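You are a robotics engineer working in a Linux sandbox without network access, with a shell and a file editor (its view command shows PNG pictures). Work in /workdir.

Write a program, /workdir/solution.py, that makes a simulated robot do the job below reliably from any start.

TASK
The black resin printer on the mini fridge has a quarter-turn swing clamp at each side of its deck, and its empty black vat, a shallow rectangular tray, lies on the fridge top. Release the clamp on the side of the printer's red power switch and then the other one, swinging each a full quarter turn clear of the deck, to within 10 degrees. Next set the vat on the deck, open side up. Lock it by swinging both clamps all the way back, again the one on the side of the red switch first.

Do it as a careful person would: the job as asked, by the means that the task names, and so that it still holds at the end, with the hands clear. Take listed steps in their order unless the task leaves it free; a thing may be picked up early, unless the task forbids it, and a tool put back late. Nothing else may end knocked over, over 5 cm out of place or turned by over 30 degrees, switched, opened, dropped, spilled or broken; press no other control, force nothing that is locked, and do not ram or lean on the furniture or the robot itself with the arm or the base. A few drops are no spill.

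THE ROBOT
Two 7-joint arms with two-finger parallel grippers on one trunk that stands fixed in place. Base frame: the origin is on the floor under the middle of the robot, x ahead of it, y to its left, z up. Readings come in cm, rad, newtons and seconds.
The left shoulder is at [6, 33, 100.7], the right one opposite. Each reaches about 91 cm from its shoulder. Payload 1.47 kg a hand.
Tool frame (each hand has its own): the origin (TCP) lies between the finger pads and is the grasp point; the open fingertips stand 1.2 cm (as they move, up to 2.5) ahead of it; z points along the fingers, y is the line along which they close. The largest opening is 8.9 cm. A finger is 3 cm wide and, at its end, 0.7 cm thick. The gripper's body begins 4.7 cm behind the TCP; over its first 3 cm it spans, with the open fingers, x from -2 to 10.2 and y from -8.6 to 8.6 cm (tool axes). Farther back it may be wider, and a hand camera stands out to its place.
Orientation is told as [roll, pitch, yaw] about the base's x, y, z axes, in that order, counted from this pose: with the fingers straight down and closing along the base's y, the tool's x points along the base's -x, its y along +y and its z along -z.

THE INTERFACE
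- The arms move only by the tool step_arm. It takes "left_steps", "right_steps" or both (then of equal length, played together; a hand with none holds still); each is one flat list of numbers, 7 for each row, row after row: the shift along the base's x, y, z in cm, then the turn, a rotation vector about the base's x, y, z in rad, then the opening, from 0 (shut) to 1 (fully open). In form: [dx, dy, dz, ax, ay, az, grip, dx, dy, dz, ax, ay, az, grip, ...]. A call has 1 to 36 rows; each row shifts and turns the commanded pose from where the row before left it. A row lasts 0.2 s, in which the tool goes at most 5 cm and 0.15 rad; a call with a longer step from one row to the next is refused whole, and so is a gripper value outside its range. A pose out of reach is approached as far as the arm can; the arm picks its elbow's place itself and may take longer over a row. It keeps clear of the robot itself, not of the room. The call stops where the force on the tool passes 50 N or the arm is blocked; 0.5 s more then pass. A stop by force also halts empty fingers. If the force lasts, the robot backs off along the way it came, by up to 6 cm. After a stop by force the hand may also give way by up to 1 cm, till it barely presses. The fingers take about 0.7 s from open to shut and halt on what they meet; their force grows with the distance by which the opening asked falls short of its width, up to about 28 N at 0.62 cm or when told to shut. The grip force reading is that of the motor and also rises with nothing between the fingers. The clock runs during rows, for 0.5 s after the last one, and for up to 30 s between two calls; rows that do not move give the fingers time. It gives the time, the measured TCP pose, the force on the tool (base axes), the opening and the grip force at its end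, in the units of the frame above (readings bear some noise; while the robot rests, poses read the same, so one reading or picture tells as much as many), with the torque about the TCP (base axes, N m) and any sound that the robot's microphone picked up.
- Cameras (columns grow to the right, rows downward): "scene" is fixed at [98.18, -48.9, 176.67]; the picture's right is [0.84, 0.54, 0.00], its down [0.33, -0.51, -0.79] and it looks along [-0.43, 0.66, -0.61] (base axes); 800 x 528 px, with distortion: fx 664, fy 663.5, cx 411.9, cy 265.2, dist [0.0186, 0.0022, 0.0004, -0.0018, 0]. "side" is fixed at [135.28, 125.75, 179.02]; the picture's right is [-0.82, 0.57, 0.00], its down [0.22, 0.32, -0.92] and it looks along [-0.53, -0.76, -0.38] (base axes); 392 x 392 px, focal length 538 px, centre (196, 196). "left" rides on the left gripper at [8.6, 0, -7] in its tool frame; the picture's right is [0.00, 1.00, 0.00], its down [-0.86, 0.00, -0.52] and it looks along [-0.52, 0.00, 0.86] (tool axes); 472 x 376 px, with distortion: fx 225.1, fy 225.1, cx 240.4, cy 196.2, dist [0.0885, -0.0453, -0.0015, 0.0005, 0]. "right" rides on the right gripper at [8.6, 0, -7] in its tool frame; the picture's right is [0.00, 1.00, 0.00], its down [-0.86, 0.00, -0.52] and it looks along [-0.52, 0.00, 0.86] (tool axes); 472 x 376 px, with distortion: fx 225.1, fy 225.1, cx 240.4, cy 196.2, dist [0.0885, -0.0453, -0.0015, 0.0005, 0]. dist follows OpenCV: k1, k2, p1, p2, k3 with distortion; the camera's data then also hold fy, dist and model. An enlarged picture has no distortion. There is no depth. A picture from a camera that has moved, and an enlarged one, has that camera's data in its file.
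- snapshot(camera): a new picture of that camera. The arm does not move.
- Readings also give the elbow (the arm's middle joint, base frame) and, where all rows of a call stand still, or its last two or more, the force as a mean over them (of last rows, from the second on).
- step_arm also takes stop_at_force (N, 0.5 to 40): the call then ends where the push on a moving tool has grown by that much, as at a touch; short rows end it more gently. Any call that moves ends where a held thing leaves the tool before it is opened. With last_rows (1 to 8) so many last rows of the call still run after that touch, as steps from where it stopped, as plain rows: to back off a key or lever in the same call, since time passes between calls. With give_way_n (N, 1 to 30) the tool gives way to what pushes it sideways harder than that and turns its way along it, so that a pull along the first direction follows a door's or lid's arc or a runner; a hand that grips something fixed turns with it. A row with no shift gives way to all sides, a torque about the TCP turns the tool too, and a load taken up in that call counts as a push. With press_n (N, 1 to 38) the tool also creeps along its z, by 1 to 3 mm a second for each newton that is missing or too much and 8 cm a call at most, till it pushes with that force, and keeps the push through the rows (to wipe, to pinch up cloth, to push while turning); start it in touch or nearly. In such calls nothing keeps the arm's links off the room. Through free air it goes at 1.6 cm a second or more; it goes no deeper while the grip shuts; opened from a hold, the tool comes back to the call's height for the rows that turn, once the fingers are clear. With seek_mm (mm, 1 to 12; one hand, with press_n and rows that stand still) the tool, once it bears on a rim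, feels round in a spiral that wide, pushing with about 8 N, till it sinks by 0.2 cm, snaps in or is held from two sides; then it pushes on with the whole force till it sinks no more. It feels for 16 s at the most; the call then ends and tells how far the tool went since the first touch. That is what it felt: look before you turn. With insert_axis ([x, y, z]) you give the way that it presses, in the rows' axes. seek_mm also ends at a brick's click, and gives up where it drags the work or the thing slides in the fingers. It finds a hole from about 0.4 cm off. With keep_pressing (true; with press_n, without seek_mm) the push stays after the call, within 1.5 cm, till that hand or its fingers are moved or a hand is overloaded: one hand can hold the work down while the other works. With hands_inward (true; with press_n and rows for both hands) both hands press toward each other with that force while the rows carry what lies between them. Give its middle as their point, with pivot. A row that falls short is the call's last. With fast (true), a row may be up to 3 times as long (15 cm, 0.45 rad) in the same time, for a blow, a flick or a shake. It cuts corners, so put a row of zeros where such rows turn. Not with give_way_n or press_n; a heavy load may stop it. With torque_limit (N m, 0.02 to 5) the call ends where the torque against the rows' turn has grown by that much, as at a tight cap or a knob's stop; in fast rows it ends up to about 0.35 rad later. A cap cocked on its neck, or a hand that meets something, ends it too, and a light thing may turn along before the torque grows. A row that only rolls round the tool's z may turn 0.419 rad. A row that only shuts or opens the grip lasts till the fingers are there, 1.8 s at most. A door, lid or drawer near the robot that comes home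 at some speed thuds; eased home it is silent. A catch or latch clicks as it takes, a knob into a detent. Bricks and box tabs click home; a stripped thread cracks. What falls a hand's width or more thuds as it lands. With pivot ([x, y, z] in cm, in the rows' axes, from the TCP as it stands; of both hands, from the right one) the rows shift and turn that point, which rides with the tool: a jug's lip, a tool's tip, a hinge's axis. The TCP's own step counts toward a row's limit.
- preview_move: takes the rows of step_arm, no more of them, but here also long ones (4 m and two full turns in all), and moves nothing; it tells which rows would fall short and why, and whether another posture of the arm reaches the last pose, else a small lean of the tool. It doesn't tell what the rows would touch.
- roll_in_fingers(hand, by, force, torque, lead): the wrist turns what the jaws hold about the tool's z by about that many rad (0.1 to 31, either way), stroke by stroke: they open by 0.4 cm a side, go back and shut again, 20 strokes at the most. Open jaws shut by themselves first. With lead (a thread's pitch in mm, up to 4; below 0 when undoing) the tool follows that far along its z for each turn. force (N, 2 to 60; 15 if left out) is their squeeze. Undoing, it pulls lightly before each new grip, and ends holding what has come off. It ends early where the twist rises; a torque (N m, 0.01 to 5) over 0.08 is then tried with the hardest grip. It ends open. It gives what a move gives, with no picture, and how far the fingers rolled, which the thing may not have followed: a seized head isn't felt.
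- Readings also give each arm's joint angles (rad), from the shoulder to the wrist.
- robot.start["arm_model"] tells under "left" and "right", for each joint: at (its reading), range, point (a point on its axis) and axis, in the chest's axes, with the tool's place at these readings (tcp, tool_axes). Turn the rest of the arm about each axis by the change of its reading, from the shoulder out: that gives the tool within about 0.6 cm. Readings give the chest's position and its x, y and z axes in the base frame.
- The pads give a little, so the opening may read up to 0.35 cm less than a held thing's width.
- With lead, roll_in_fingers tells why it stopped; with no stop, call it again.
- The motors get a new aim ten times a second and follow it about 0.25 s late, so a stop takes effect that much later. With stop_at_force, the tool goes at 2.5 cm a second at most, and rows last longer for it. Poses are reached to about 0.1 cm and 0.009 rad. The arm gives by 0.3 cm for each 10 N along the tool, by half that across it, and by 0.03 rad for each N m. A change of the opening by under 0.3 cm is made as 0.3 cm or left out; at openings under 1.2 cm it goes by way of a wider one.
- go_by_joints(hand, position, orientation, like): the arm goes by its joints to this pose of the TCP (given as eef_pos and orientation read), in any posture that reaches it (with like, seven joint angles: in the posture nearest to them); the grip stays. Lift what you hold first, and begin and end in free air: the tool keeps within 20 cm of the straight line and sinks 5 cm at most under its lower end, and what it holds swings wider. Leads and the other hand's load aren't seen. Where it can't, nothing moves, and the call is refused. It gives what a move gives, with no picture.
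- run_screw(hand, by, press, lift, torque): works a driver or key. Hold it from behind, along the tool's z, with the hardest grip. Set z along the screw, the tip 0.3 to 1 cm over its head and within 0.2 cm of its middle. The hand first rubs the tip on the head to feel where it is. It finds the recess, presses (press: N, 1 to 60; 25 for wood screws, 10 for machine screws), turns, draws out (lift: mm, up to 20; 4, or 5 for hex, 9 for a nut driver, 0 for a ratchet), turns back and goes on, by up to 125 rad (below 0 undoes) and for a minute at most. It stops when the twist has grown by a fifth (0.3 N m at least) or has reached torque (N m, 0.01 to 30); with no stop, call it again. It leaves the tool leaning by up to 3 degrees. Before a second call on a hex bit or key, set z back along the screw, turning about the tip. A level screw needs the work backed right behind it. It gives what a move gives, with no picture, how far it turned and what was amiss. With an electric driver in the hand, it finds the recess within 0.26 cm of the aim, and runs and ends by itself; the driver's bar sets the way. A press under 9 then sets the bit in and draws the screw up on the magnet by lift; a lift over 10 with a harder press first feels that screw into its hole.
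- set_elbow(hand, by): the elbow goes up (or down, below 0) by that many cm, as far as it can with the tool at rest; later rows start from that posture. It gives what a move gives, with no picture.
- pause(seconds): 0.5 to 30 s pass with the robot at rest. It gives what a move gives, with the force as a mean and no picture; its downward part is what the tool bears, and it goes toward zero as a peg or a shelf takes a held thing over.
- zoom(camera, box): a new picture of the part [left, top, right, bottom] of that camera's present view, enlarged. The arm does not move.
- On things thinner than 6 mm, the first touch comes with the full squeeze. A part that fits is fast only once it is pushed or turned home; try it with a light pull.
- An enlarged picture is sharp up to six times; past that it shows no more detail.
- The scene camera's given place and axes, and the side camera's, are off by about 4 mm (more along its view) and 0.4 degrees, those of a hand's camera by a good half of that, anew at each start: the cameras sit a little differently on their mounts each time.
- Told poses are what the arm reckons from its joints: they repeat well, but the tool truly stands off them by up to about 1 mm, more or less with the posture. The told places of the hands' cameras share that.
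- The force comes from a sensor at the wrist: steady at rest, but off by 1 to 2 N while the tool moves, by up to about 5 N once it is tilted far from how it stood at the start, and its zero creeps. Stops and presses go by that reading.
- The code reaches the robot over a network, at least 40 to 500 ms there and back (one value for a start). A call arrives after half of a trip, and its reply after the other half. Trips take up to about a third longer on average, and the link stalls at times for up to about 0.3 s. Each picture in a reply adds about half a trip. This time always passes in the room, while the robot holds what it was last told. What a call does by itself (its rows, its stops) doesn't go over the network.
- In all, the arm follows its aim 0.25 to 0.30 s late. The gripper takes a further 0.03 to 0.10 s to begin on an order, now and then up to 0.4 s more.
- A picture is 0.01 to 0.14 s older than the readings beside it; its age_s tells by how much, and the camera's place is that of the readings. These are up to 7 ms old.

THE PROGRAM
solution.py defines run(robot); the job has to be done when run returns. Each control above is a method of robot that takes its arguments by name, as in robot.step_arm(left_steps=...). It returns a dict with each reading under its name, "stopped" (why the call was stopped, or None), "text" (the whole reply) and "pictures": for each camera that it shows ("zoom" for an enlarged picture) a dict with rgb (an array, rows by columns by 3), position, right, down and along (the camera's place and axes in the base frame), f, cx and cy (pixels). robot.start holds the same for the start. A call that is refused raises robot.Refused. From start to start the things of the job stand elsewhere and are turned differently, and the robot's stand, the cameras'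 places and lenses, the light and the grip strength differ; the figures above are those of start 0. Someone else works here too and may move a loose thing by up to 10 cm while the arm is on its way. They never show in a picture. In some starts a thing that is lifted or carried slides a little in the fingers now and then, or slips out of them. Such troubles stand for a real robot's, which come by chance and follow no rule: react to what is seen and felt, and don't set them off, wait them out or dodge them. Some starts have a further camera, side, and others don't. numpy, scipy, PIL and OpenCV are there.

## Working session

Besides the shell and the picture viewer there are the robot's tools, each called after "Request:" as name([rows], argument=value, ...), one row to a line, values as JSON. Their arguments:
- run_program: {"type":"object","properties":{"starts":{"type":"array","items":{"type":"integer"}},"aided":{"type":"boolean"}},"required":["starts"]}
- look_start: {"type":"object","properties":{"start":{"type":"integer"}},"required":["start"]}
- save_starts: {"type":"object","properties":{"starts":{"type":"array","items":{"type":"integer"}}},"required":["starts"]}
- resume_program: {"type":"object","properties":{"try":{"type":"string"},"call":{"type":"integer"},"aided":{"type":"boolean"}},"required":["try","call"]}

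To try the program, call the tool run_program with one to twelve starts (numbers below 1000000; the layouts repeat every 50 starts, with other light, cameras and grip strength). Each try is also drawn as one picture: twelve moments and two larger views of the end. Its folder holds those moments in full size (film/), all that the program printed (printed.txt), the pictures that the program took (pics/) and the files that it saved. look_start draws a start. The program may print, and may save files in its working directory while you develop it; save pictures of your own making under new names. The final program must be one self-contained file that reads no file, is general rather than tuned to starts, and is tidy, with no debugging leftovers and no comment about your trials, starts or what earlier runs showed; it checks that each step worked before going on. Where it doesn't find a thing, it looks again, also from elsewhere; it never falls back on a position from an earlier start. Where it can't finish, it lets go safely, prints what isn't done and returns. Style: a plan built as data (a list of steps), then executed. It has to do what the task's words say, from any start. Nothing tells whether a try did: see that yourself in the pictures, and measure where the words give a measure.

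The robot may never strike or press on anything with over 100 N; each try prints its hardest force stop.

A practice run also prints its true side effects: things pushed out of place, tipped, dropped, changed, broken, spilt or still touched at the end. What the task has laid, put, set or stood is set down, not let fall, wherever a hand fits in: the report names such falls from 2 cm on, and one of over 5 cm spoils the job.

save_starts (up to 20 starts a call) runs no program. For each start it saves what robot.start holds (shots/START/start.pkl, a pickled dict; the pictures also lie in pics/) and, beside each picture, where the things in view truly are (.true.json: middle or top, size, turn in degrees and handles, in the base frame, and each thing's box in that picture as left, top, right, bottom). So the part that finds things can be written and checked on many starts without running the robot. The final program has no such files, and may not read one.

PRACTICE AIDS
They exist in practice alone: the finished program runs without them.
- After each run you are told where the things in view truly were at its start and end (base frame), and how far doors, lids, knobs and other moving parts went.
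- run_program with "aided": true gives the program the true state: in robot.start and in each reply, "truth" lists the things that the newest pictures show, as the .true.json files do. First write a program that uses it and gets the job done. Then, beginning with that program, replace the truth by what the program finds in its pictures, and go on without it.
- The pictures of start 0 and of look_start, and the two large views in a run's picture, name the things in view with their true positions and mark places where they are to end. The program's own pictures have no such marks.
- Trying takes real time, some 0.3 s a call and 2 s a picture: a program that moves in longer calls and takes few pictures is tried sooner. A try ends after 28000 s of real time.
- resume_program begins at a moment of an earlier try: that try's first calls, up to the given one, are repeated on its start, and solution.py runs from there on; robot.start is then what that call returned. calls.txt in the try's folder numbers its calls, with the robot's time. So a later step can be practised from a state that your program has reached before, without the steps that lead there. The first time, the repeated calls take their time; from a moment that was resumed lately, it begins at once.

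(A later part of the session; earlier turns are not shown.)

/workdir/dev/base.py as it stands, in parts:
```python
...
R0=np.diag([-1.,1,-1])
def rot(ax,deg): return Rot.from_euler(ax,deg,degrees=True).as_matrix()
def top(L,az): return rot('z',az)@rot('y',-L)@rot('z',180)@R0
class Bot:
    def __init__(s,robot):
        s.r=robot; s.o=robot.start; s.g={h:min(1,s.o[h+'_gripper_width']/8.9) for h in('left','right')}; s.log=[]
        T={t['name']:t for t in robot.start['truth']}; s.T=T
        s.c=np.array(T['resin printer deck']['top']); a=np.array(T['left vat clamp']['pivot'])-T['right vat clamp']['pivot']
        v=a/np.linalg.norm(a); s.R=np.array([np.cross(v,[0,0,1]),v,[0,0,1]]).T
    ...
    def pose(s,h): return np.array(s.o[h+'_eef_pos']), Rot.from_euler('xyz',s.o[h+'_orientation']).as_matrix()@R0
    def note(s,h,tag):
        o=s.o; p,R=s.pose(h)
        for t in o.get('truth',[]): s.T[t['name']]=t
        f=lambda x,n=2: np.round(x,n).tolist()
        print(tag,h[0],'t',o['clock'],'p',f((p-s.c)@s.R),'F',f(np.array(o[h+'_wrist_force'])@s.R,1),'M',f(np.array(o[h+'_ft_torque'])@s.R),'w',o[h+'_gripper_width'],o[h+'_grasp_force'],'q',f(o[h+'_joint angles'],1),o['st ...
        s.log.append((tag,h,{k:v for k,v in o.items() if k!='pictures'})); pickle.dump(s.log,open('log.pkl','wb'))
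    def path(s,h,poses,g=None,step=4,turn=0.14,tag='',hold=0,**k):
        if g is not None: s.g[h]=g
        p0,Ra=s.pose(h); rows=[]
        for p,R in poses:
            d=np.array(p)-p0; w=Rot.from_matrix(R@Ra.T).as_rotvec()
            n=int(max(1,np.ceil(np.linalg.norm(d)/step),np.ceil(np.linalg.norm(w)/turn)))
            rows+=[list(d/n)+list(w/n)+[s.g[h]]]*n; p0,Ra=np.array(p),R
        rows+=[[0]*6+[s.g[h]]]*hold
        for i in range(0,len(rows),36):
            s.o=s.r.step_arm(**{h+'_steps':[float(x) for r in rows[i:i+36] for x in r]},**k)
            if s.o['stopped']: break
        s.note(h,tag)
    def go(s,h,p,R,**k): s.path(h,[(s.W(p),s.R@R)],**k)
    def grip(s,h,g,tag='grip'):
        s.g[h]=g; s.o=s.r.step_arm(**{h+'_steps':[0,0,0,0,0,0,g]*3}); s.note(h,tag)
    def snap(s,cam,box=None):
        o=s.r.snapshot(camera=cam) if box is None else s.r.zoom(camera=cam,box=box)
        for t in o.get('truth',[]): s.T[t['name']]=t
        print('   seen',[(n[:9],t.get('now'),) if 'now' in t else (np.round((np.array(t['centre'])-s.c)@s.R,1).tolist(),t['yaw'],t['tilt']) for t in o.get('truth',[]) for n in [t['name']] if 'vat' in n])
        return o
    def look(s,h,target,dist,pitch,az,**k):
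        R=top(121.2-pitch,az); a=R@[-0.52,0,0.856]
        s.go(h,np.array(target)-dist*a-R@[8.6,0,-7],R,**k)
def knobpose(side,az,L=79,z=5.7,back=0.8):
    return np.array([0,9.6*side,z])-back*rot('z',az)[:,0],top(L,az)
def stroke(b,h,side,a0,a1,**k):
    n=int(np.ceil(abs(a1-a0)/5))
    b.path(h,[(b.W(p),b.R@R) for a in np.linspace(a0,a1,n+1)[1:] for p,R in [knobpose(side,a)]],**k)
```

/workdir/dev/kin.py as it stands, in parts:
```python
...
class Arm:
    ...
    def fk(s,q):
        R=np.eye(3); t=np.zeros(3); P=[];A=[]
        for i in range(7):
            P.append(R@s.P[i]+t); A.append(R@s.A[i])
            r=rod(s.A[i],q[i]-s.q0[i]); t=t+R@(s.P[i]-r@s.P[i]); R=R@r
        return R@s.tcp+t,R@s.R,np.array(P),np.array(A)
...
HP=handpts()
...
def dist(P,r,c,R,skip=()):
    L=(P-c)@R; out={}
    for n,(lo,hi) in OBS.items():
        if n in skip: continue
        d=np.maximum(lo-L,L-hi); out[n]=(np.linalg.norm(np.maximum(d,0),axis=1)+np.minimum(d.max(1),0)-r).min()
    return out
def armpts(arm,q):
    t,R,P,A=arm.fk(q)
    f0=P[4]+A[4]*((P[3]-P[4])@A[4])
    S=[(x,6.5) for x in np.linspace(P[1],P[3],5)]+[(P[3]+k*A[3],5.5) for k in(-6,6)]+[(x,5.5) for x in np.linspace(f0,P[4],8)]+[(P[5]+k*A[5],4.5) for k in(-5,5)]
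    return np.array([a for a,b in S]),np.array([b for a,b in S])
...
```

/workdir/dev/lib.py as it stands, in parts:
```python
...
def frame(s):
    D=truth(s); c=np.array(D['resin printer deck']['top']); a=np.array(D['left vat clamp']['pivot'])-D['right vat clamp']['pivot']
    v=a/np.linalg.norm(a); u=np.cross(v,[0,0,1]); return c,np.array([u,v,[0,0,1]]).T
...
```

View /workdir/dev/a.png

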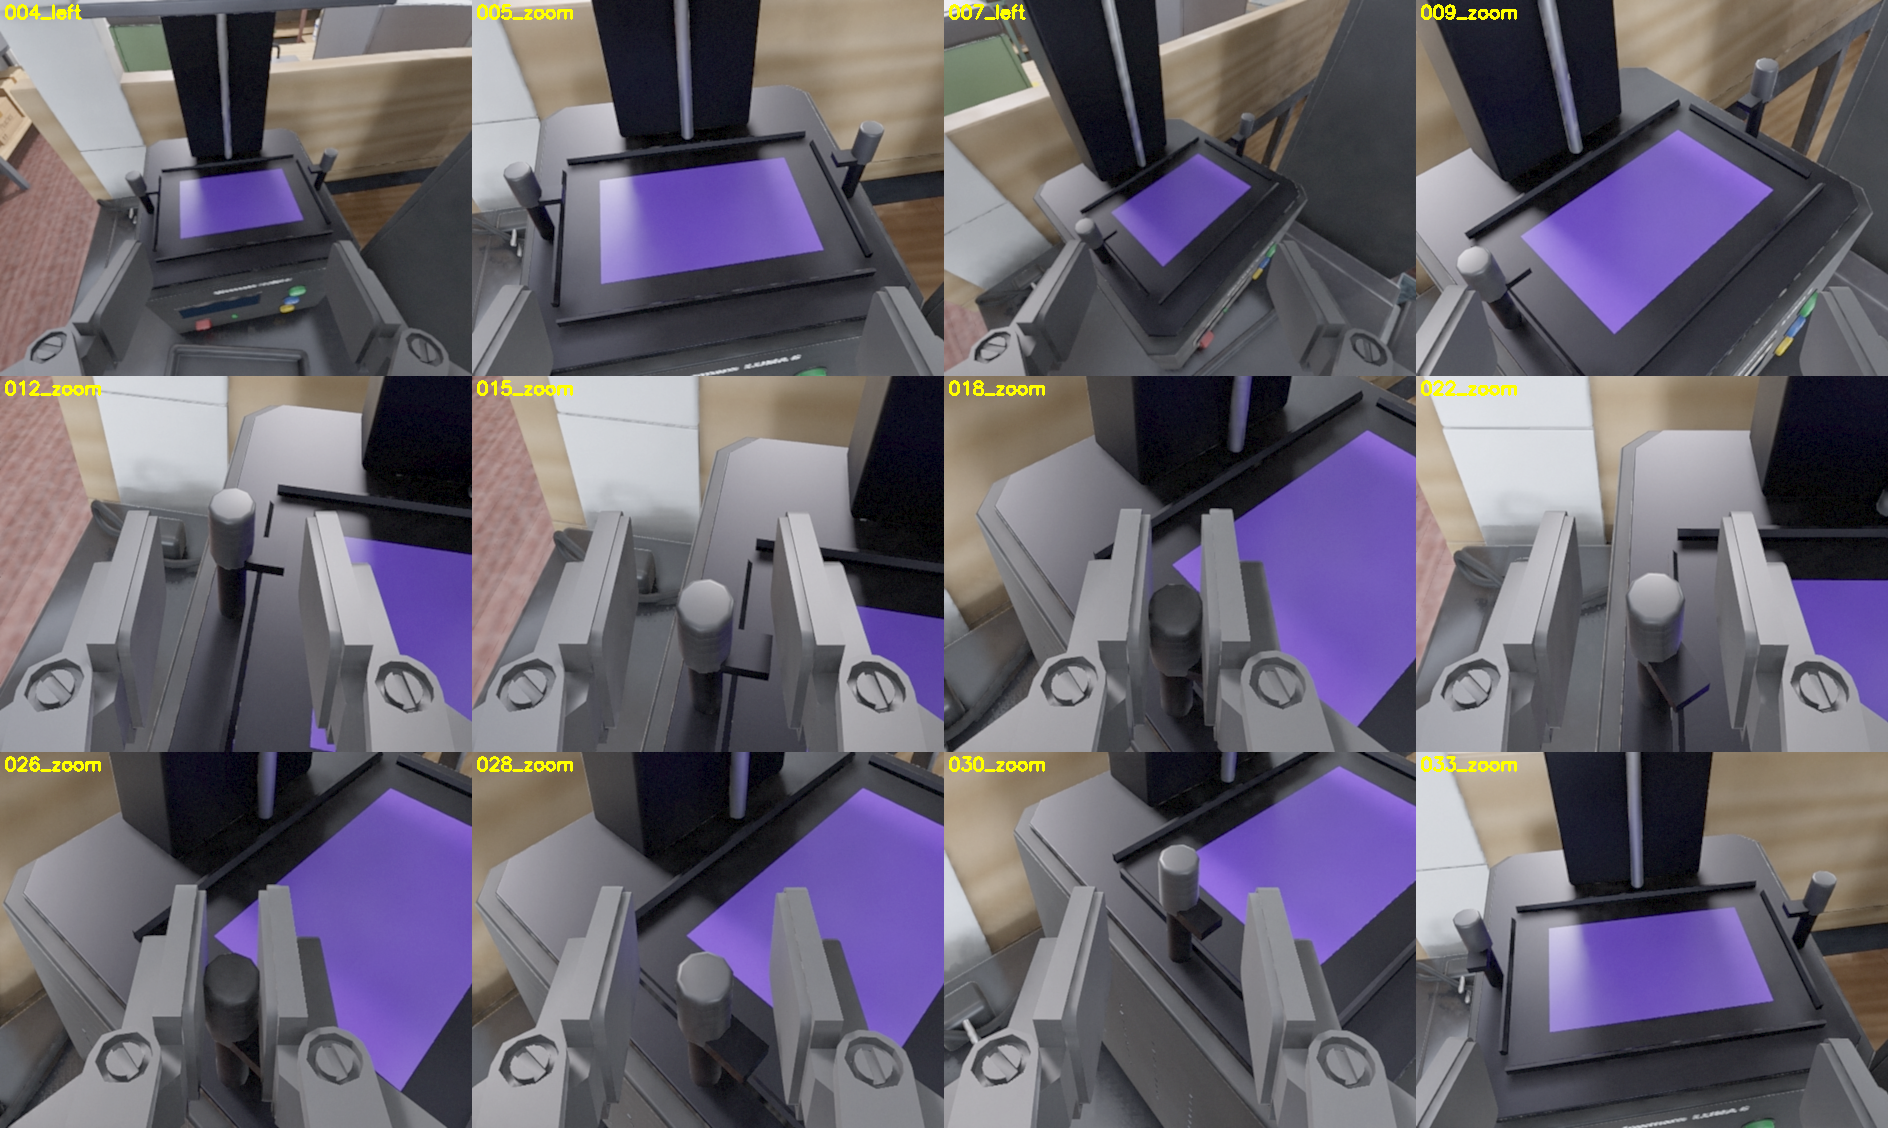

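```bash
cd /workdir; python3 - <<'E'
s=open('dev/base.py').read()
s=s.replace("o['stopped'] or '', [l for l in o['text'].split('\\n') if 'sound' in l.lower() or 'short' in l.lower() or ':' not in l] or '')",
"'az %.1f'%np.degrees(np.arctan2(*(s.R.T@R[:,2])[1::-1])),'cl',s.T['left vat clamp']['now'],s.T['right vat clamp']['now'],'vat',f((s.T['resin vat']['centre']-s.c)@s.R,1),s.T['resin vat']['yaw'],s.T['resin vat']['tilt'],(o['stopped'] or '')[:70], [l for l in o['text'].split('\\n') if 'sound' in l.lower() or 'short' in l.lower()] or '')")
s=s.replace("        print('   seen'","        0 and print('   seen'")
open('dev/base.py','w').write(s)
E
cat > dev/e2.py <<'E'
def run(robot):
    b=Bot(robot)
    b.path('left',[([33,28,128],R0),([33,28,128],rot('z',90)@R0),([36,26,128],rot('z',170)@R0)],tag='roll')
    b.go('left',*knobpose(1,-20,back=12,z=9),g=0.4,tag='pre')
    b.go('left',*knobpose(1,-5,back=4),tag='pre')
    b.go('left',*knobpose(1,-5),step=1,tag='at',hold=2)
    b.snap('left')
    b.grip('left',0)
    for a in range(-5,-65,-10): stroke(b,'left',1,a,a-10,tag='s1',hold=2)
    b.grip('left',0.4)
    stroke(b,'left',1,-65,-5,tag='back',hold=2)
    b.grip('left',0)
    for a in range(-5,-65,-6): stroke(b,'left',1,a,a-6,tag='s2',hold=2)
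    b.grip('left',0.4)
    b.go('left',*knobpose(1,-60,back=10,z=9),tag='out')
    b.go('left',[-22,25,12],top(70,-40),tag='out')
    b.path('right',[([28,-28,130],R0),([28,-22,130],rot('z',-90)@R0),([32,-14,128],rot('z',-170)@R0)],tag='roll')
    b.go('right',*knobpose(-1,-15,back=14,z=10),g=0.4,tag='pre')
    b.go('right',*knobpose(-1,-30,back=4),tag='pre')
    b.go('right',*knobpose(-1,-30),step=1,tag='at',hold=2)
    b.snap('right')
    for k in range(3):
        b.grip('right',0)
        stroke(b,'right',-1,-30,3,tag='s',hold=2)
        b.grip('right',0.4)
        stroke(b,'right',-1,3,-30 if k<2 else -10,tag='back',hold=2)
        b.snap('right',[140,160,340,340])
    b.go('right',*knobpose(-1,-10,back=14,z=10),g=0.4,tag='out')
E
cat dev/base.py dev/e2.py > solution.py
cat > dev/clear.py <<'E'
from kin import *
run=sys.argv[1]; s=int(run.split('start')[-1].strip('/'))
st=pickle.load(open(f'/workdir/shots/{s}/start.pkl','rb')); c,R=frame(s)
for tag,h,o in pickle.load(open(run+'/log.pkl','rb')):
    arm=Arm(st,h); q=np.array(o[h+'_joint angles']); d=dist(*armpts(arm,q),c,R); n=min(d,key=d.get)
    t,Rt,_,_=arm.fk(q); dh=dist(t+HP@Rt.T,0,c,R); m=min(dh,key=dh.get)
    if d[n]<float(sys.argv[2]): print(tag,h,np.round(q,1),n,round(d[n],1),m,round(dh[m],1))
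E
```

```text
(no output)
```

Request:
run_program(starts=[2], aided=true)

```text
start 2: the program ran to its end; ended at 74 s after 50 calls; force stops 0; side effects: none; picture: runs/006_start2/film.png
truly, at the start (base frame, cm): left vat clamp middle [78.2, 7.9, 110.8], turned to 0.0 degrees (shut 0.0, open 90.0); right vat clamp middle [78.0, -10.9, 110.8], turned to 0.0 degrees (shut 0.0, open 90.0); resin vat middle [60.3, 2.0, 91.5], turned -103.0 degrees; resin printer deck top [78.1, -1.5, 106.6], turned -91.0 degrees; spider figure middle [57.9, -41.3, 116.2], turned -91.0 degrees; wolf figure middle [57.8, -49.8, 116.7], turned -65.0 degrees; golem figure middle [57.9, -41.3, 94.0], turned -91.0 degrees; wolf figure middle [70.0, -33.4, 140.7], turned -121.0 degrees; spider figure middle [68.8, -45.4, 140.2], turned -81.0 degrees; dragon figure middle [57.8, -49.8, 94.5], turned -91.0 degrees
truly, at the end (base frame, cm): left vat clamp middle [78.3, 8.8, 110.8], turned to 90.0 degrees (shut 0.0, open 90.0); right vat clamp middle [78.0, -10.2, 110.8], turned to 0.0 degrees (shut 0.0, open 90.0); resin vat middle [60.3, 2.0, 91.5], turned -103.0 degrees; resin printer deck top [78.2, -0.8, 106.6], turned -91.0 degrees; resin printer power switch middle [69.1, 5.4, 94.1], turned to -12.0 degrees (shut -12.0, open 12.0); resin printer build plate middle [80.0, -0.9, 127.0], slid to 0.15 (shut 0.0, open 17.6); resin printer plate knob middle [78.4, -0.8, 131.5], turned to 0.0 degrees (shut 0.0, open 120.0); resin printer print key middle [68.8, -5.6, 101.0], slid to -0.0 (shut 0.0, open 0.3); spider figure middle [57.9, -41.3, 116.2], turned -91.0 degrees; resin printer home key middle [68.8, -5.6, 97.5], slid to -0.0 (shut 0.0,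 open 0.3); resin printer middle [80.4, -0.9, 111.2], turned -91.0 degrees; resin printer tank clean key middle [68.8, -5.6, 94.0], slid to -0.0 (shut 0.0, open 0.3); wolf figure middle [57.8, -49.8, 116.7], turned -65.0 degrees; wolf figure middle [70.0, -33.4, 140.7], turned -121.0 degrees
truly, parts that move: left vat clamp turns from 0 (shut) to 90 (open) degrees: 0 at the start, 0 to 90 on the way, 90 at the end; right vat clamp turns from 0 (shut) to 90 (open) degrees: 0 at the start, 0 to 0 on the way, 0 at the end; resin printer build plate slides from 0 (shut) to 176 (open) mm: 0.9 at the start, 0.9 to 1.5 on the way, 1.5 at the end; resin printer power switch turns from -12 (shut) to 12 (open) degrees: -12 at the start, -12 to -12 on the way, -12 at the end; resin printer plate knob turns from 0 (shut) to 120 (open) degrees: 0 at the start, 0 to 0 on the way, 0 at the end; resin printer print key slides from 0 (shut) to 3 (open) mm: -0 at the start, -0 to -0 on the way, -0 at the end; resin printer home key slides from 0 (shut) to 3 (open) mm: -0 at the start, -0 to -0 on the way, -0 at the end; resin printer tank clean key slides from 0 (shut) to 3 (open) mm: -0 at the start, -0 to -0 on the way, -0 at the end
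ow 1 (row 1: the arm would meet the robot's body; short by 3.0 cm and 0.14 rad)"]
grip r t 64.9 p [-49.88, -23.56, 23.4] F [-0.2, -0.3, -0.2] M [0.04, -0.02, -0.02] w 0.0 22.3 q [-1.9, -1.0, 0.4, 1.3, 0.7, 2.7, 3.1] az -102.0 cl 90.0 0.0 vat [-17.8, 3.3, -15.1] -103.0 0  
s r t 65.7 p [-49.88, -23.56, 23.4] F [-0.3, -0.2, 0.0] M [0.02, -0.04, -0.02] w 0.0 22.8 q [-1.9, -1.0, 0.4, 1.3, 0.7, 2.7, 3.1] az -102.0 cl 90.0 0.0 vat [-17.8, 3.3, -15.1] -103.0 0  ["right hand out of reach, approached as far as the arm can: row 1 (row 1: the arm would meet the robot's body; short by 2.6 cm and 0.14 rad)"]
grip r t 67.4 p [-49.88, -23.56, 23.4] F [-0.3, -0.3, -0.1] M [0.06, -0.03, -0.02] w 3.61 0.1 q [-1.9, -1.0, 0.4, 1.3, 0.7, 2.7, 3.1] az -102.0 cl 90.0 0.0 vat [-17.8, 3.3, -15.1] -103.0 0  
back r t 68.2 p [-49.88, -23.56, 23.4] F [-0.2, -0.3, -0.1] M [0.04, -0.01, -0.02] w 3.61 0.1 q [-1.9, -1.0, 0.4, 1.3, 0.7, 2.7, 3.1] az -102.0 cl 90.0 0.0 vat [-17.8, 3.3, -15.1] -103.0 0  ["right hand out of reach, approached as far as the arm can: row 1 (row 1: the arm would meet the robot's body; short by 3.0 cm and 0.14 rad)"]
grip r t 70.0 p [-49.88, -23.56, 23.4] F [-0.1, -0.2, -0.1] M [0.03, 0.0, -0.02] w 0.0 22.8 q [-1.9, -1.0, 0.4, 1.3, 0.7, 2.7, 3.1] az -102.0 cl 90.0 0.0 vat [-17.8, 3.3, -15.1] -103.0 0  
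s r t 70.8 p [-49.88, -23.56, 23.4] F [-0.2, -0.3, -0.1] M [0.04, -0.02, -0.02] w 0.0 22.2 q [-1.9, -1.0, 0.4, 1.3, 0.7, 2.7, 3.1] az -102.0 cl 90.0 0.0 vat [-17.8, 3.3, -15.1] -103.0 0  ["right hand out of reach, approached as far as the arm can: row 1 (row 1: the arm would meet the robot's body; short by 2.6 cm and 0.14 rad)"]
grip r t 72.5 p [-49.88, -23.56, 23.4] F [-0.1, -0.0, 0.1] M [0.0, -0.01, -0.02] w 3.61 0.1 q [-1.9, -1.0, 0.4, 1.3, 0.7, 2.7, 3.1] az -102.0 cl 90.0 0.0 vat [-17.8, 3.3, -15.1] -103.0 0  
back r t 73.3 p [-49.88, -23.56, 23.4] F [0.0, -0.2, 0.0] M [0.03, 0.0, -0.02] w 3.61 0.2 q [-1.9, -1.0, 0.4, 1.3, 0.7, 2.7, 3.1] az -102.0 cl 90.0 0.0 vat [-17.8, 3.3, -15.1] -103.0 0  ["right hand out of reach, approached as far as the arm can: row 1 (row 1: the arm would meet the robot's body; short by 3.0 cm and 0.14 rad)"]
out r t 74.3 p [-49.88, -23.56, 23.4] F [-0.3, -0.3, -0.1] M [0.04, -0.04, -0.02] w 3.61 0.0 q [-1.9, -1.0, 0.4, 1.3, 0.7, 2.7, 3.1] az -102.0 cl 90.0 0.0 vat [-17.8, 3.3, -15.1] -103.0 0  ["right hand out of reach, approached as far as the arm can: row 1 (row 1: the arm would meet the robot's body; short by 2.2 cm and 0.14 rad)"]
```

```bash
cd /workdir; head -32 runs/006_start2/printed.txt | sed 's/vat \[.*\] -103.0 0//' | cut -c1-260
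```

```text
roll l t 5.5 p [-42.37, 27.08, 21.42] F [0.4, 0.2, -0.1] M [-0.03, 0.05, 0.0] w 8.89 0.0 q [0.5, -0.3, -0.2, 1.4, -0.1, 2.0, 0.1] az 35.9 cl 0.0 0.0   
pre l t 8.1 p [-11.3, 13.71, 9.07] F [0.2, 2.5, 0.3] M [-0.05, -0.0, -0.4] w 3.61 0.1 q [0.6, 0.1, -0.4, 2.2, -0.2, -0.5, 0.2] az -20.2 cl 0.0 0.0   
pre l t 10.1 p [-3.84, 10.06, 5.59] F [0.8, 3.0, -1.0] M [-0.09, -0.14, -0.47] w 3.61 0.1 q [1.0, 0.5, -0.6, 1.8, 0.7, -0.5, -0.3] az -4.8 cl 0.0 0.0   
at l t 12.8 p [-0.86, 9.49, 5.77] F [0.5, 3.4, -0.9] M [-0.11, -0.14, -0.53] w 3.61 0.1 q [0.9, 0.6, -0.6, 1.6, 0.7, -0.4, -0.3] az -4.8 cl 0.0 0.0   
grip l t 14.6 p [-0.82, 9.66, 5.75] F [-0.4, 5.6, -1.0] M [-0.06, -0.17, -0.43] w 1.36 28.0 q [0.9, 0.6, -0.6, 1.6, 0.7, -0.4, -0.3] az -4.7 cl 0.1 0.0   
s1 l t 16.0 p [-0.82, 9.83, 5.74] F [0.9, 6.1, -0.6] M [-0.11, -0.12, -0.5] w 1.36 28.2 q [0.5, 0.5, -0.1, 1.8, 0.2, -0.5, -0.1] az -15.0 cl 10.0 0.0   
s1 l t 17.4 p [-0.78, 9.97, 5.74] F [-1.6, 7.5, -0.2] M [-0.31, -0.07, -0.44] w 1.36 27.6 q [0.0, 0.5, 0.3, 1.7, -0.4, -0.4, 0.2] az -25.3 cl 19.9 0.0   
s1 l t 18.9 p [-0.7, 10.09, 5.77] F [-2.1, 6.9, 0.2] M [-0.04, 0.04, -0.33] w 1.36 27.7 q [-0.4, 0.7, 0.7, 1.6, -0.9, -0.3, 0.4] az -35.1 cl 29.3 0.0   
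s1 l t 20.3 p [-0.65, 10.17, 5.85] F [-5.6, 7.2, 0.5] M [0.01, 0.02, -0.31] w 1.36 28.0 q [-0.7, 1.2, 1.4, 1.5, -1.2, 0.1, 0.0] az -45.0 cl 36.0 0.0   
s1 l t 21.8 p [-0.54, 10.21, 5.84] F [-6.9, 6.4, 2.0] M [0.19, 0.06, -0.28] w 1.36 27.8 q [-0.7, 1.5, 1.7, 1.5, -1.0, 0.4, -0.4] az -54.9 cl 43.9 0.0   
s1 l t 23.2 p [-0.38, 10.24, 5.85] F [-7.2, 4.8, 4.0] M [0.09, 0.01, -0.19] w 1.32 28.2 q [-0.6, 1.6, 1.9, 1.3, -0.9, 0.6, -0.7] az -65.5 cl 48.7 0.0   
grip l t 25.0 p [-0.38, 10.25, 5.85] F [0.1, 1.9, 0.2] M [0.01, -0.02, -0.15] w 3.56 0.0 q [-0.6, 1.6, 1.9, 1.3, -0.9, 0.6, -0.7] az -65.5 cl 48.7 0.0   
back l t 28.7 p [-0.5, 9.48, 5.11] F [0.1, 3.1, -1.0] M [-0.11, -0.15, -0.49] w 3.56 0.0 q [1.0, 0.6, -0.6, 1.7, 0.6, -0.4, -0.2] az -4.7 cl 43.6 0.0   
grip l t 30.3 p [-0.46, 9.64, 5.19] F [0.5, 5.5, 0.9] M [-0.07, -0.14, -0.45] w 1.36 28.0 q [1.0, 0.6, -0.6, 1.7, 0.6, -0.4, -0.2] az -4.6 cl 44.0 0.0   
s2 l t 31.8 p [-0.43, 9.69, 5.18] F [12.0, 2.9, -3.6] M [-0.18, -0.26, -0.48] w 1.36 28.4 q [0.7, 0.5, -0.4, 1.7, 0.3, -0.4, -0.1] az -11.0 cl 50.4 0.0   
s2 l t 33.2 p [-0.88, 9.91, 5.17] F [8.0, 4.3, -9.6] M [-0.27, -0.2, -0.49] w 1.36 28.0 q [0.4, 0.5, -0.1, 1.8, 0.0, -0.5, 0.1] az -17.1 cl 58.3 0.0   
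s2 l t 34.6 p [-0.86, 9.95, 5.17] F [1.6, 6.0, -19.8] M [-0.1, 0.02, -0.44] w 1.36 27.8 q [0.2, 0.5, 0.1, 1.7, -0.3, -0.5, 0.2] az -22.6 cl 63.8 0.0   
s2 l t 36.1 p [-0.8, 9.83, 5.32] F [-0.6, 4.7, -25.1] M [0.17, -0.05, -0.41] w 1.36 28.3 q [-0.1, 0.5, 0.3, 1.7, -0.7, -0.4, 0.4] az -29.6 cl 71.0 0.0   
s2 l t 37.5 p [-0.75, 9.94, 5.34] F [-0.7, 1.3, -28.3] M [0.16, -0.22, -0.4] w 1.36 28.2 q [-0.3, 0.6, 0.6, 1.6, -1.0, -0.4, 0.5] az -35.0 cl 76.7 0.0   
s2 l t 38.9 p [-0.12, 10.58, 5.43] F [-3.2, -1.1, -24.1] M [-0.1, 0.1, -0.29] w 1.36 28.1 q [-0.7, 1.1, 1.3, 1.5, -1.5, 0.0, 0.4] az -40.5 cl 83.1 0.0   
s2 l t 40.4 p [-0.09, 10.6, 5.45] F [2.0, 4.6, -15.7] M [0.09, 0.15, -0.24] w 1.36 27.7 q [-0.7, 1.3, 1.5, 1.5, -1.3, 0.2, -0.1] az -46.3 cl 89.3 0.0   
s2 l t 42.3 p [-0.11, 10.63, 5.47] F [0.3, 1.7, -5.7] M [0.03, 0.08, -0.24] w 1.36 28.0 q [-0.7, 1.5, 1.7, 1.5, -1.1, 0.3, -0.3] az -52.4 cl 90.0 0.0  stopped in row 4 (left hand): the arm was blocked; the commanded pose  
s2 l t 43.8 p [-0.08, 10.72, 5.49] F [4.9, 4.3, -7.1] M [-0.02, -0.05, 0.05] w 1.36 28.0 q [-0.7, 1.5, 1.8, 1.4, -1.0, 0.5, -0.5] az -58.4 cl 90.0 0.0   
s2 l t 45.2 p [-0.04, 10.79, 5.49] F [5.9, 7.7, -9.2] M [0.06, 0.08, -0.01] w 1.36 28.3 q [-0.6, 1.6, 1.9, 1.3, -0.9, 0.6, -0.7] az -64.8 cl 90.0 0.0   
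grip l t 47.5 p [-0.04, 10.8, 5.49] F [-0.0, 2.0, 0.5] M [0.04, 0.0, -0.15] w 3.52 0.1 q [-0.6, 1.6, 1.9, 1.3, -0.9, 0.6, -0.7] az -64.8 cl 90.0 0.0   
out l t 49.5 p [-5.64, 17.29, 9.44] F [-0.3, 2.2, 0.3] M [0.01, -0.02, -0.14] w 3.52 0.0 q [-0.9, 1.5, 1.9, 1.6, -0.9, 0.6, -0.6] az -61.0 cl 90.0 0.0   
out l t 51.3 p [-22.05, 25.0, 12.0] F [0.1, 2.2, -0.2] M [-0.12, -0.04, -0.26] w 3.52 0.1 q [-1.6, 1.2, 2.0, 2.3, -1.2, 0.5, 0.2] az -39.4 cl 90.0 0.0   
roll r t 54.1 p [-49.87, -23.57, 23.4] F [-0.4, -0.3, 0.1] M [0.04, -0.04, -0.02] w 8.89 0.1 q [-1.9, -1.0, 0.4, 1.3, 0.7, 2.7, 3.1] az -103.9 cl 90.0 0.0   ["right hand out of reach, approached as far as the arm can: row 11 (row 11: the arm would meet the rob
pre r t 55.5 p [-49.88, -23.57, 23.4] F [-0.4, -0.2, 0.0] M [0.02, -0.04, -0.03] w 3.61 0.1 q [-1.9, -1.0, 0.4, 1.3, 0.7, 2.7, 3.1] az -102.0 cl 90.0 0.0   ["right hand out of reach, approached as far as the arm can: row 1 (row 1: the arm would meet the robot'
pre r t 56.4 p [-49.88, -23.56, 23.4] F [-0.4, -0.3, -0.1] M [0.04, -0.05, -0.03] w 3.61 0.0 q [-1.9, -1.0, 0.4, 1.3, 0.7, 2.7, 3.1] az -102.0 cl 90.0 0.0   ["right hand out of reach, approached as far as the arm can: row 1 (row 1: the arm would meet the robot
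at r t 58.0 p [-49.88, -23.56, 23.4] F [-0.2, -0.2, 0.0] M [0.03, -0.02, -0.02] w 3.61 0.1 q [-1.9, -1.0, 0.4, 1.3, 0.7, 2.7, 3.1] az -102.0 cl 90.0 0.0   ["right hand out of reach, approached as far as the arm can: row 1 (row 1: the arm would meet the robot's
grip r t 59.8 p [-49.88, -23.56, 23.4] F [-0.2, -0.3, -0.2] M [0.04, -0.01, -0.02] w 0.0 22.6 q [-1.9, -1.0, 0.4, 1.3, 0.7, 2.7, 3.1] az -102.0 cl 90.0 0.0   
```

```bash
cd /workdir; python3 - <<'E'
s=open('dev/base.py').read()
s=s.replace("s.log=[]\n","s.log=[]; s.cmd={h:s.pose(h) for h in('left','right')}\n")
s=s.replace("p0,Ra=s.pose(h); rows=[]","p0,Ra=s.cmd[h]; rows=[]")
s=s.replace("""            if s.o['stopped']: break
""","""            bad=s.o['stopped'] or 'out of reach' in s.o['text']
            if bad: break
        s.cmd[h]=s.pose(h) if bad else (p0,Ra)
        if 'out of reach' in s.o['text']: s.note(h,tag); raise SystemExit
""")
open('dev/base.py','w').write(s)
E
cat > dev/e3.py <<'E'
def run(robot):
    b=Bot(robot)
    b.path('left',[([33,28,128],R0),([33,28,128],rot('z',90)@R0),([36,26,128],rot('z',170)@R0)],tag='roll')
    b.go('left',*knobpose(1,-20,back=12,z=9),g=0.4,tag='pre')
    b.go('left',*knobpose(1,-5,back=4),tag='pre')
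    b.go('left',*knobpose(1,-5),step=1,tag='at',hold=2)
    b.snap('left',[160,200,320,340])
    for k in range(2):
        b.grip('left',0)
        stroke(b,'left',1,-5,-60,tag='s',hold=3)
        b.grip('left',0.4)
        b.snap('left',[160,200,320,340])
        if k==0: stroke(b,'left',1,-60,-5,tag='back',hold=2)
    b.go('left',*knobpose(1,-60,back=10,z=9),tag='out')
    b.go('left',[-22,25,12],top(70,-40),tag='out')
    b.path('right',[([28,-28,130],R0),([28,-22,130],rot('z',90)@R0),([32,-14,128],rot('z',170)@R0)],tag='roll')
    b.go('right',*knobpose(-1,-15,back=14,z=10),g=0.4,tag='pre')
    b.go('right',*knobpose(-1,-30,back=4),tag='pre')
    b.go('right',*knobpose(-1,-30),step=1,tag='at',hold=2)
    b.snap('right')
    for k in range(3):
        b.grip('right',0)
        stroke(b,'right',-1,-30,5,tag='s',hold=3)
        b.grip('right',0.4)
        stroke(b,'right',-1,5,-30 if k<2 else -10,tag='back',hold=2)
        b.snap('right',[160,200,320,340])
    b.go('right',*knobpose(-1,-10,back=14,z=10),g=1,tag='out')
    b.look('right',[0,0,0],34,48,-5,tag='watch')
    b.snap('right',[140,120,340,280])
    b.go('right',[-38,-14,16],top(70,10),tag='park')
    V=b.T['resin vat']; vc=(np.array(V['centre'])-b.c)@b.R; ya=(V['yaw']-np.degrees(np.arctan2(b.R[1,0],b.R[0,0])))%180-90
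    for d,pitch,az in[(30,65,-45),(28,70,-90)]:
        b.look('left',vc,d,pitch,az,g=1,tag='lookvat'); b.snap('left'); b.snap('left',[130,110,350,286])
    Rv=rot('z',ya); G=top(42,-90); gp=np.array([-5.2,0,3.6-1.5])
    b.go('left',vc+Rv@(gp+[0,0,6]),Rv@G,g=0.4,tag='above'); b.snap('left')
    b.go('left',vc+Rv@gp,Rv@G,tag='down',step=1.5,hold=3); b.snap('left')
    b.grip('left',0)
    b.go('left',vc+Rv@(gp+[0,0,4]),Rv@G,tag='lift',step=1,hold=3); b.snap('left'); b.snap('scene')
E
cat dev/base.py dev/e3.py > solution.py
```

```text
(no output)
```

Request:
run_program(starts=[2], aided=true)

```text
start 2: the program ran to its end; ended at 90 s after 54 calls; force stops 0; side effects: vat is still touched; picture: runs/007_start2/film.png
truly, at the start (base frame, cm): left vat clamp middle [78.2, 7.9, 110.8], turned to 0.0 degrees (shut 0.0, open 90.0); right vat clamp middle [78.0, -10.9, 110.8], turned to 0.0 degrees (shut 0.0, open 90.0); resin vat middle [60.3, 2.0, 91.5], turned -103.0 degrees; resin printer deck top [78.1, -1.5, 106.6], turned -91.0 degrees; spider figure middle [57.9, -41.3, 116.2], turned -91.0 degrees; wolf figure middle [57.8, -49.8, 116.7], turned -65.0 degrees; golem figure middle [57.9, -41.3, 94.0], turned -91.0 degrees; wolf figure middle [70.0, -33.4, 140.7], turned -121.0 degrees; spider figure middle [68.8, -45.4, 140.2], turned -81.0 degrees; dragon figure middle [57.8, -49.8, 94.5], turned -91.0 degrees
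truly, at the end (base frame, cm): left vat clamp middle [78.0, 8.1, 110.8], turned to 90.0 degrees (shut 0.0, open 90.0); right vat clamp middle [77.8, -11.1, 110.8], turned to 90.0 degrees (shut 0.0, open 90.0); resin vat middle [60.4, 1.9, 95.5], turned -103.0 degrees; resin printer deck top [78.1, -1.5, 106.6], turned -91.0 degrees; resin printer power switch middle [68.8, 4.6, 94.1], turned to -12.0 degrees (shut -12.0, open 12.0); resin printer home key middle [68.7, -6.4, 97.5], slid to -0.0 (shut 0.0, open 0.3); resin printer print key middle [68.7, -6.4, 101.0], slid to -0.0 (shut 0.0, open 0.3); resin printer tank clean key middle [68.7, -6.4, 94.0], slid to -0.0 (shut 0.0, open 0.3); resin printer middle [80.3, -1.5, 111.2], turned -91.0 degrees; spider figure middle [57.9, -41.3, 116.2], turned -91.0 degrees; tree figure middle [68.9, -39.4, 118.6], turned -74.0 degrees; resin printer cord middle [92.0, 12.8, 91.8]; resin printer build plate middle [79.8, -1.5, 127.0], slid to 0.14 (shut 0.0, open 17.6); resin printer plug middle [90.8, 16.4, 91.5], turned 169.0 degrees; wolf figure middle [70.0, -33.4, 140.7], turned -121.0 degrees; resin printer plate knob middle [78.3, -1.5, 131.5], turned to 0.0 degrees (shut 0.0, open 120.0)
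truly, parts that move: left vat clamp turns from 0 (shut) to 90 (open) degrees: 0 at the start, 0 to 90 on the way, 90 at the end; right vat clamp turns from 0 (shut) to 90 (open) degrees: 0 at the start, 0 to 90 on the way, 90 at the end; resin printer build plate slides from 0 (shut) to 176 (open) mm: 0.9 at the start, 0.9 to 1.4 on the way, 1.4 at the end; resin printer power switch turns from -12 (shut) to 12 (open) degrees: -12 at the start, -12 to -12 on the way, -12 at the end; resin printer plate knob turns from 0 (shut) to 120 (open) degrees: 0 at the start, 0 to 0 on the way, 0 at the end; resin printer print key slides from 0 (shut) to 3 (open) mm: -0 at the start, -0 to -0 on the way, -0 at the end; resin printer home key slides from 0 (shut) to 3 (open) mm: -0 at the start, -0 to -0 on the way, -0 at the end; resin printer tank clean key slides from 0 (shut) to 3 (open) mm: -0 at the start, -0 to -0 on the way, -0 at the end
76] F [-0.0, 0.1, -0.2] M [-0.04, -0.2, 0.05] w 1.32 28.3 q [-1.8, -1.0, 1.8, 1.4, -0.3, 0.5, 1.4] az -30.0 cl 90.0 62.6 vat [-17.8, 3.3, -15.1] -103.0 0  
s r t 67.6 p [-0.89, -9.66, 5.74] F [1.9, 0.8, -0.1] M [0.06, -0.27, -0.09] w 1.32 28.0 q [-1.9, -0.8, 1.8, 1.8, -0.5, -0.4, 1.3] az 1.9 cl 90.0 90.0 vat [-17.8, 3.3, -15.1] -103.0 0 stopped in row 8 (right hand): the arm was blocked (forearm on somethi 
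grip r t 69.0 p [-0.89, -9.66, 5.73] F [-0.2, -0.4, -0.4] M [-0.04, -0.01, 0.05] w 3.61 0.1 q [-1.9, -0.8, 1.8, 1.8, -0.5, -0.4, 1.3] az 1.9 cl 90.0 90.0 vat [-17.8, 3.3, -15.1] -103.0 0  
back r t 70.7 p [-0.81, -9.46, 5.77] F [-0.5, -0.3, -0.2] M [-0.06, 0.01, 0.03] w 3.61 0.1 q [-1.8, -0.9, 1.7, 1.7, -0.4, -0.1, 1.3] az -10.1 cl 90.0 90.0 vat [-17.8, 3.3, -15.1] -103.0 0  
out r t 72.4 p [-13.76, -7.19, 9.95] F [-0.3, -0.3, -0.6] M [-0.06, -0.05, 0.05] w 8.89 0.1 q [-1.2, -0.9, 1.4, 2.1, -0.4, 0.0, 1.3] az -10.2 cl 90.0 90.0 vat [-17.8, 3.3, -15.1] -103.0 0  
watch r t 74.4 p [-18.38, 1.51, 15.07] F [-0.1, -0.3, -0.2] M [-0.04, 0.01, 0.04] w 8.89 0.2 q [-1.0, -0.6, 1.4, 1.9, -0.5, 0.3, 1.2] az -5.0 cl 90.0 90.0 vat [-17.8, 3.3, -15.1] -103.0 0  
park r t 77.4 p [-37.91, -13.98, 15.94] F [-0.3, -0.1, -0.2] M [-0.05, 0.01, 0.0] w 8.89 0.1 q [0.2, -1.0, 0.3, 2.7, -0.4, 0.3, 0.6] az 10.0 cl 90.0 90.0 vat [-17.8, 3.3, -15.1] -103.0 0  
lookvat l t 79.8 p [-26.05, 11.56, 1.13] F [-0.0, 2.1, -0.2] M [-0.19, -0.05, -0.21] w 8.89 0.0 q [-1.5, 0.9, 1.9, 2.4, -1.3, 0.3, 0.4] az -45.2 cl 90.0 90.0 vat [-17.8, 3.3, -15.1] -103.0 0  
lookvat l t 81.9 p [-17.8, 12.85, 0.17] F [0.1, 0.6, 0.8] M [0.06, -0.03, -0.02] w 8.89 0.1 q [-0.9, 1.4, 1.9, 1.7, -0.7, 1.2, -0.8] az -90.3 cl 90.0 90.0 vat [-17.8, 3.3, -15.1] -103.0 0  
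above l t 83.8 p [-22.86, 4.43, -6.99] F [-0.7, 0.2, 0.6] M [0.05, -0.09, 0.05] w 3.61 0.1 q [-0.8, 1.4, 1.7, 1.7, -0.8, 1.2, -0.9] az -102.4 cl 90.0 90.0 vat [-17.8, 3.3, -15.1] -103.0 0  
down l t 86.0 p [-22.9, 4.41, -12.99] F [-0.9, 0.4, 0.9] M [0.06, -0.13, 0.08] w 3.61 0.0 q [-0.8, 1.4, 1.7, 1.8, -0.9, 1.1, -0.9] az -102.5 cl 90.0 90.0 vat [-17.8, 3.3, -15.1] -103.0 0  
grip l t 87.7 p [-22.91, 4.4, -12.99] F [-0.9, 0.7, 0.7] M [0.07, -0.02, 0.04] w 0.79 27.9 q [-0.8, 1.4, 1.7, 1.8, -0.9, 1.1, -0.9] az -102.6 cl 90.0 90.0 vat [-17.6, 3.2, -15.1] -103.0 0  
lift l t 89.8 p [-22.94, 4.4, -8.96] F [-0.0, 0.3, -1.9] M [0.08, 0.1, -0.02] w 0.79 27.5 q [-0.8, 1.4, 1.7, 1.8, -0.8, 1.2, -0.9] az -102.9 cl 90.0 90.0 vat [-17.7, 3.2, -11.1] -103.0 0
```

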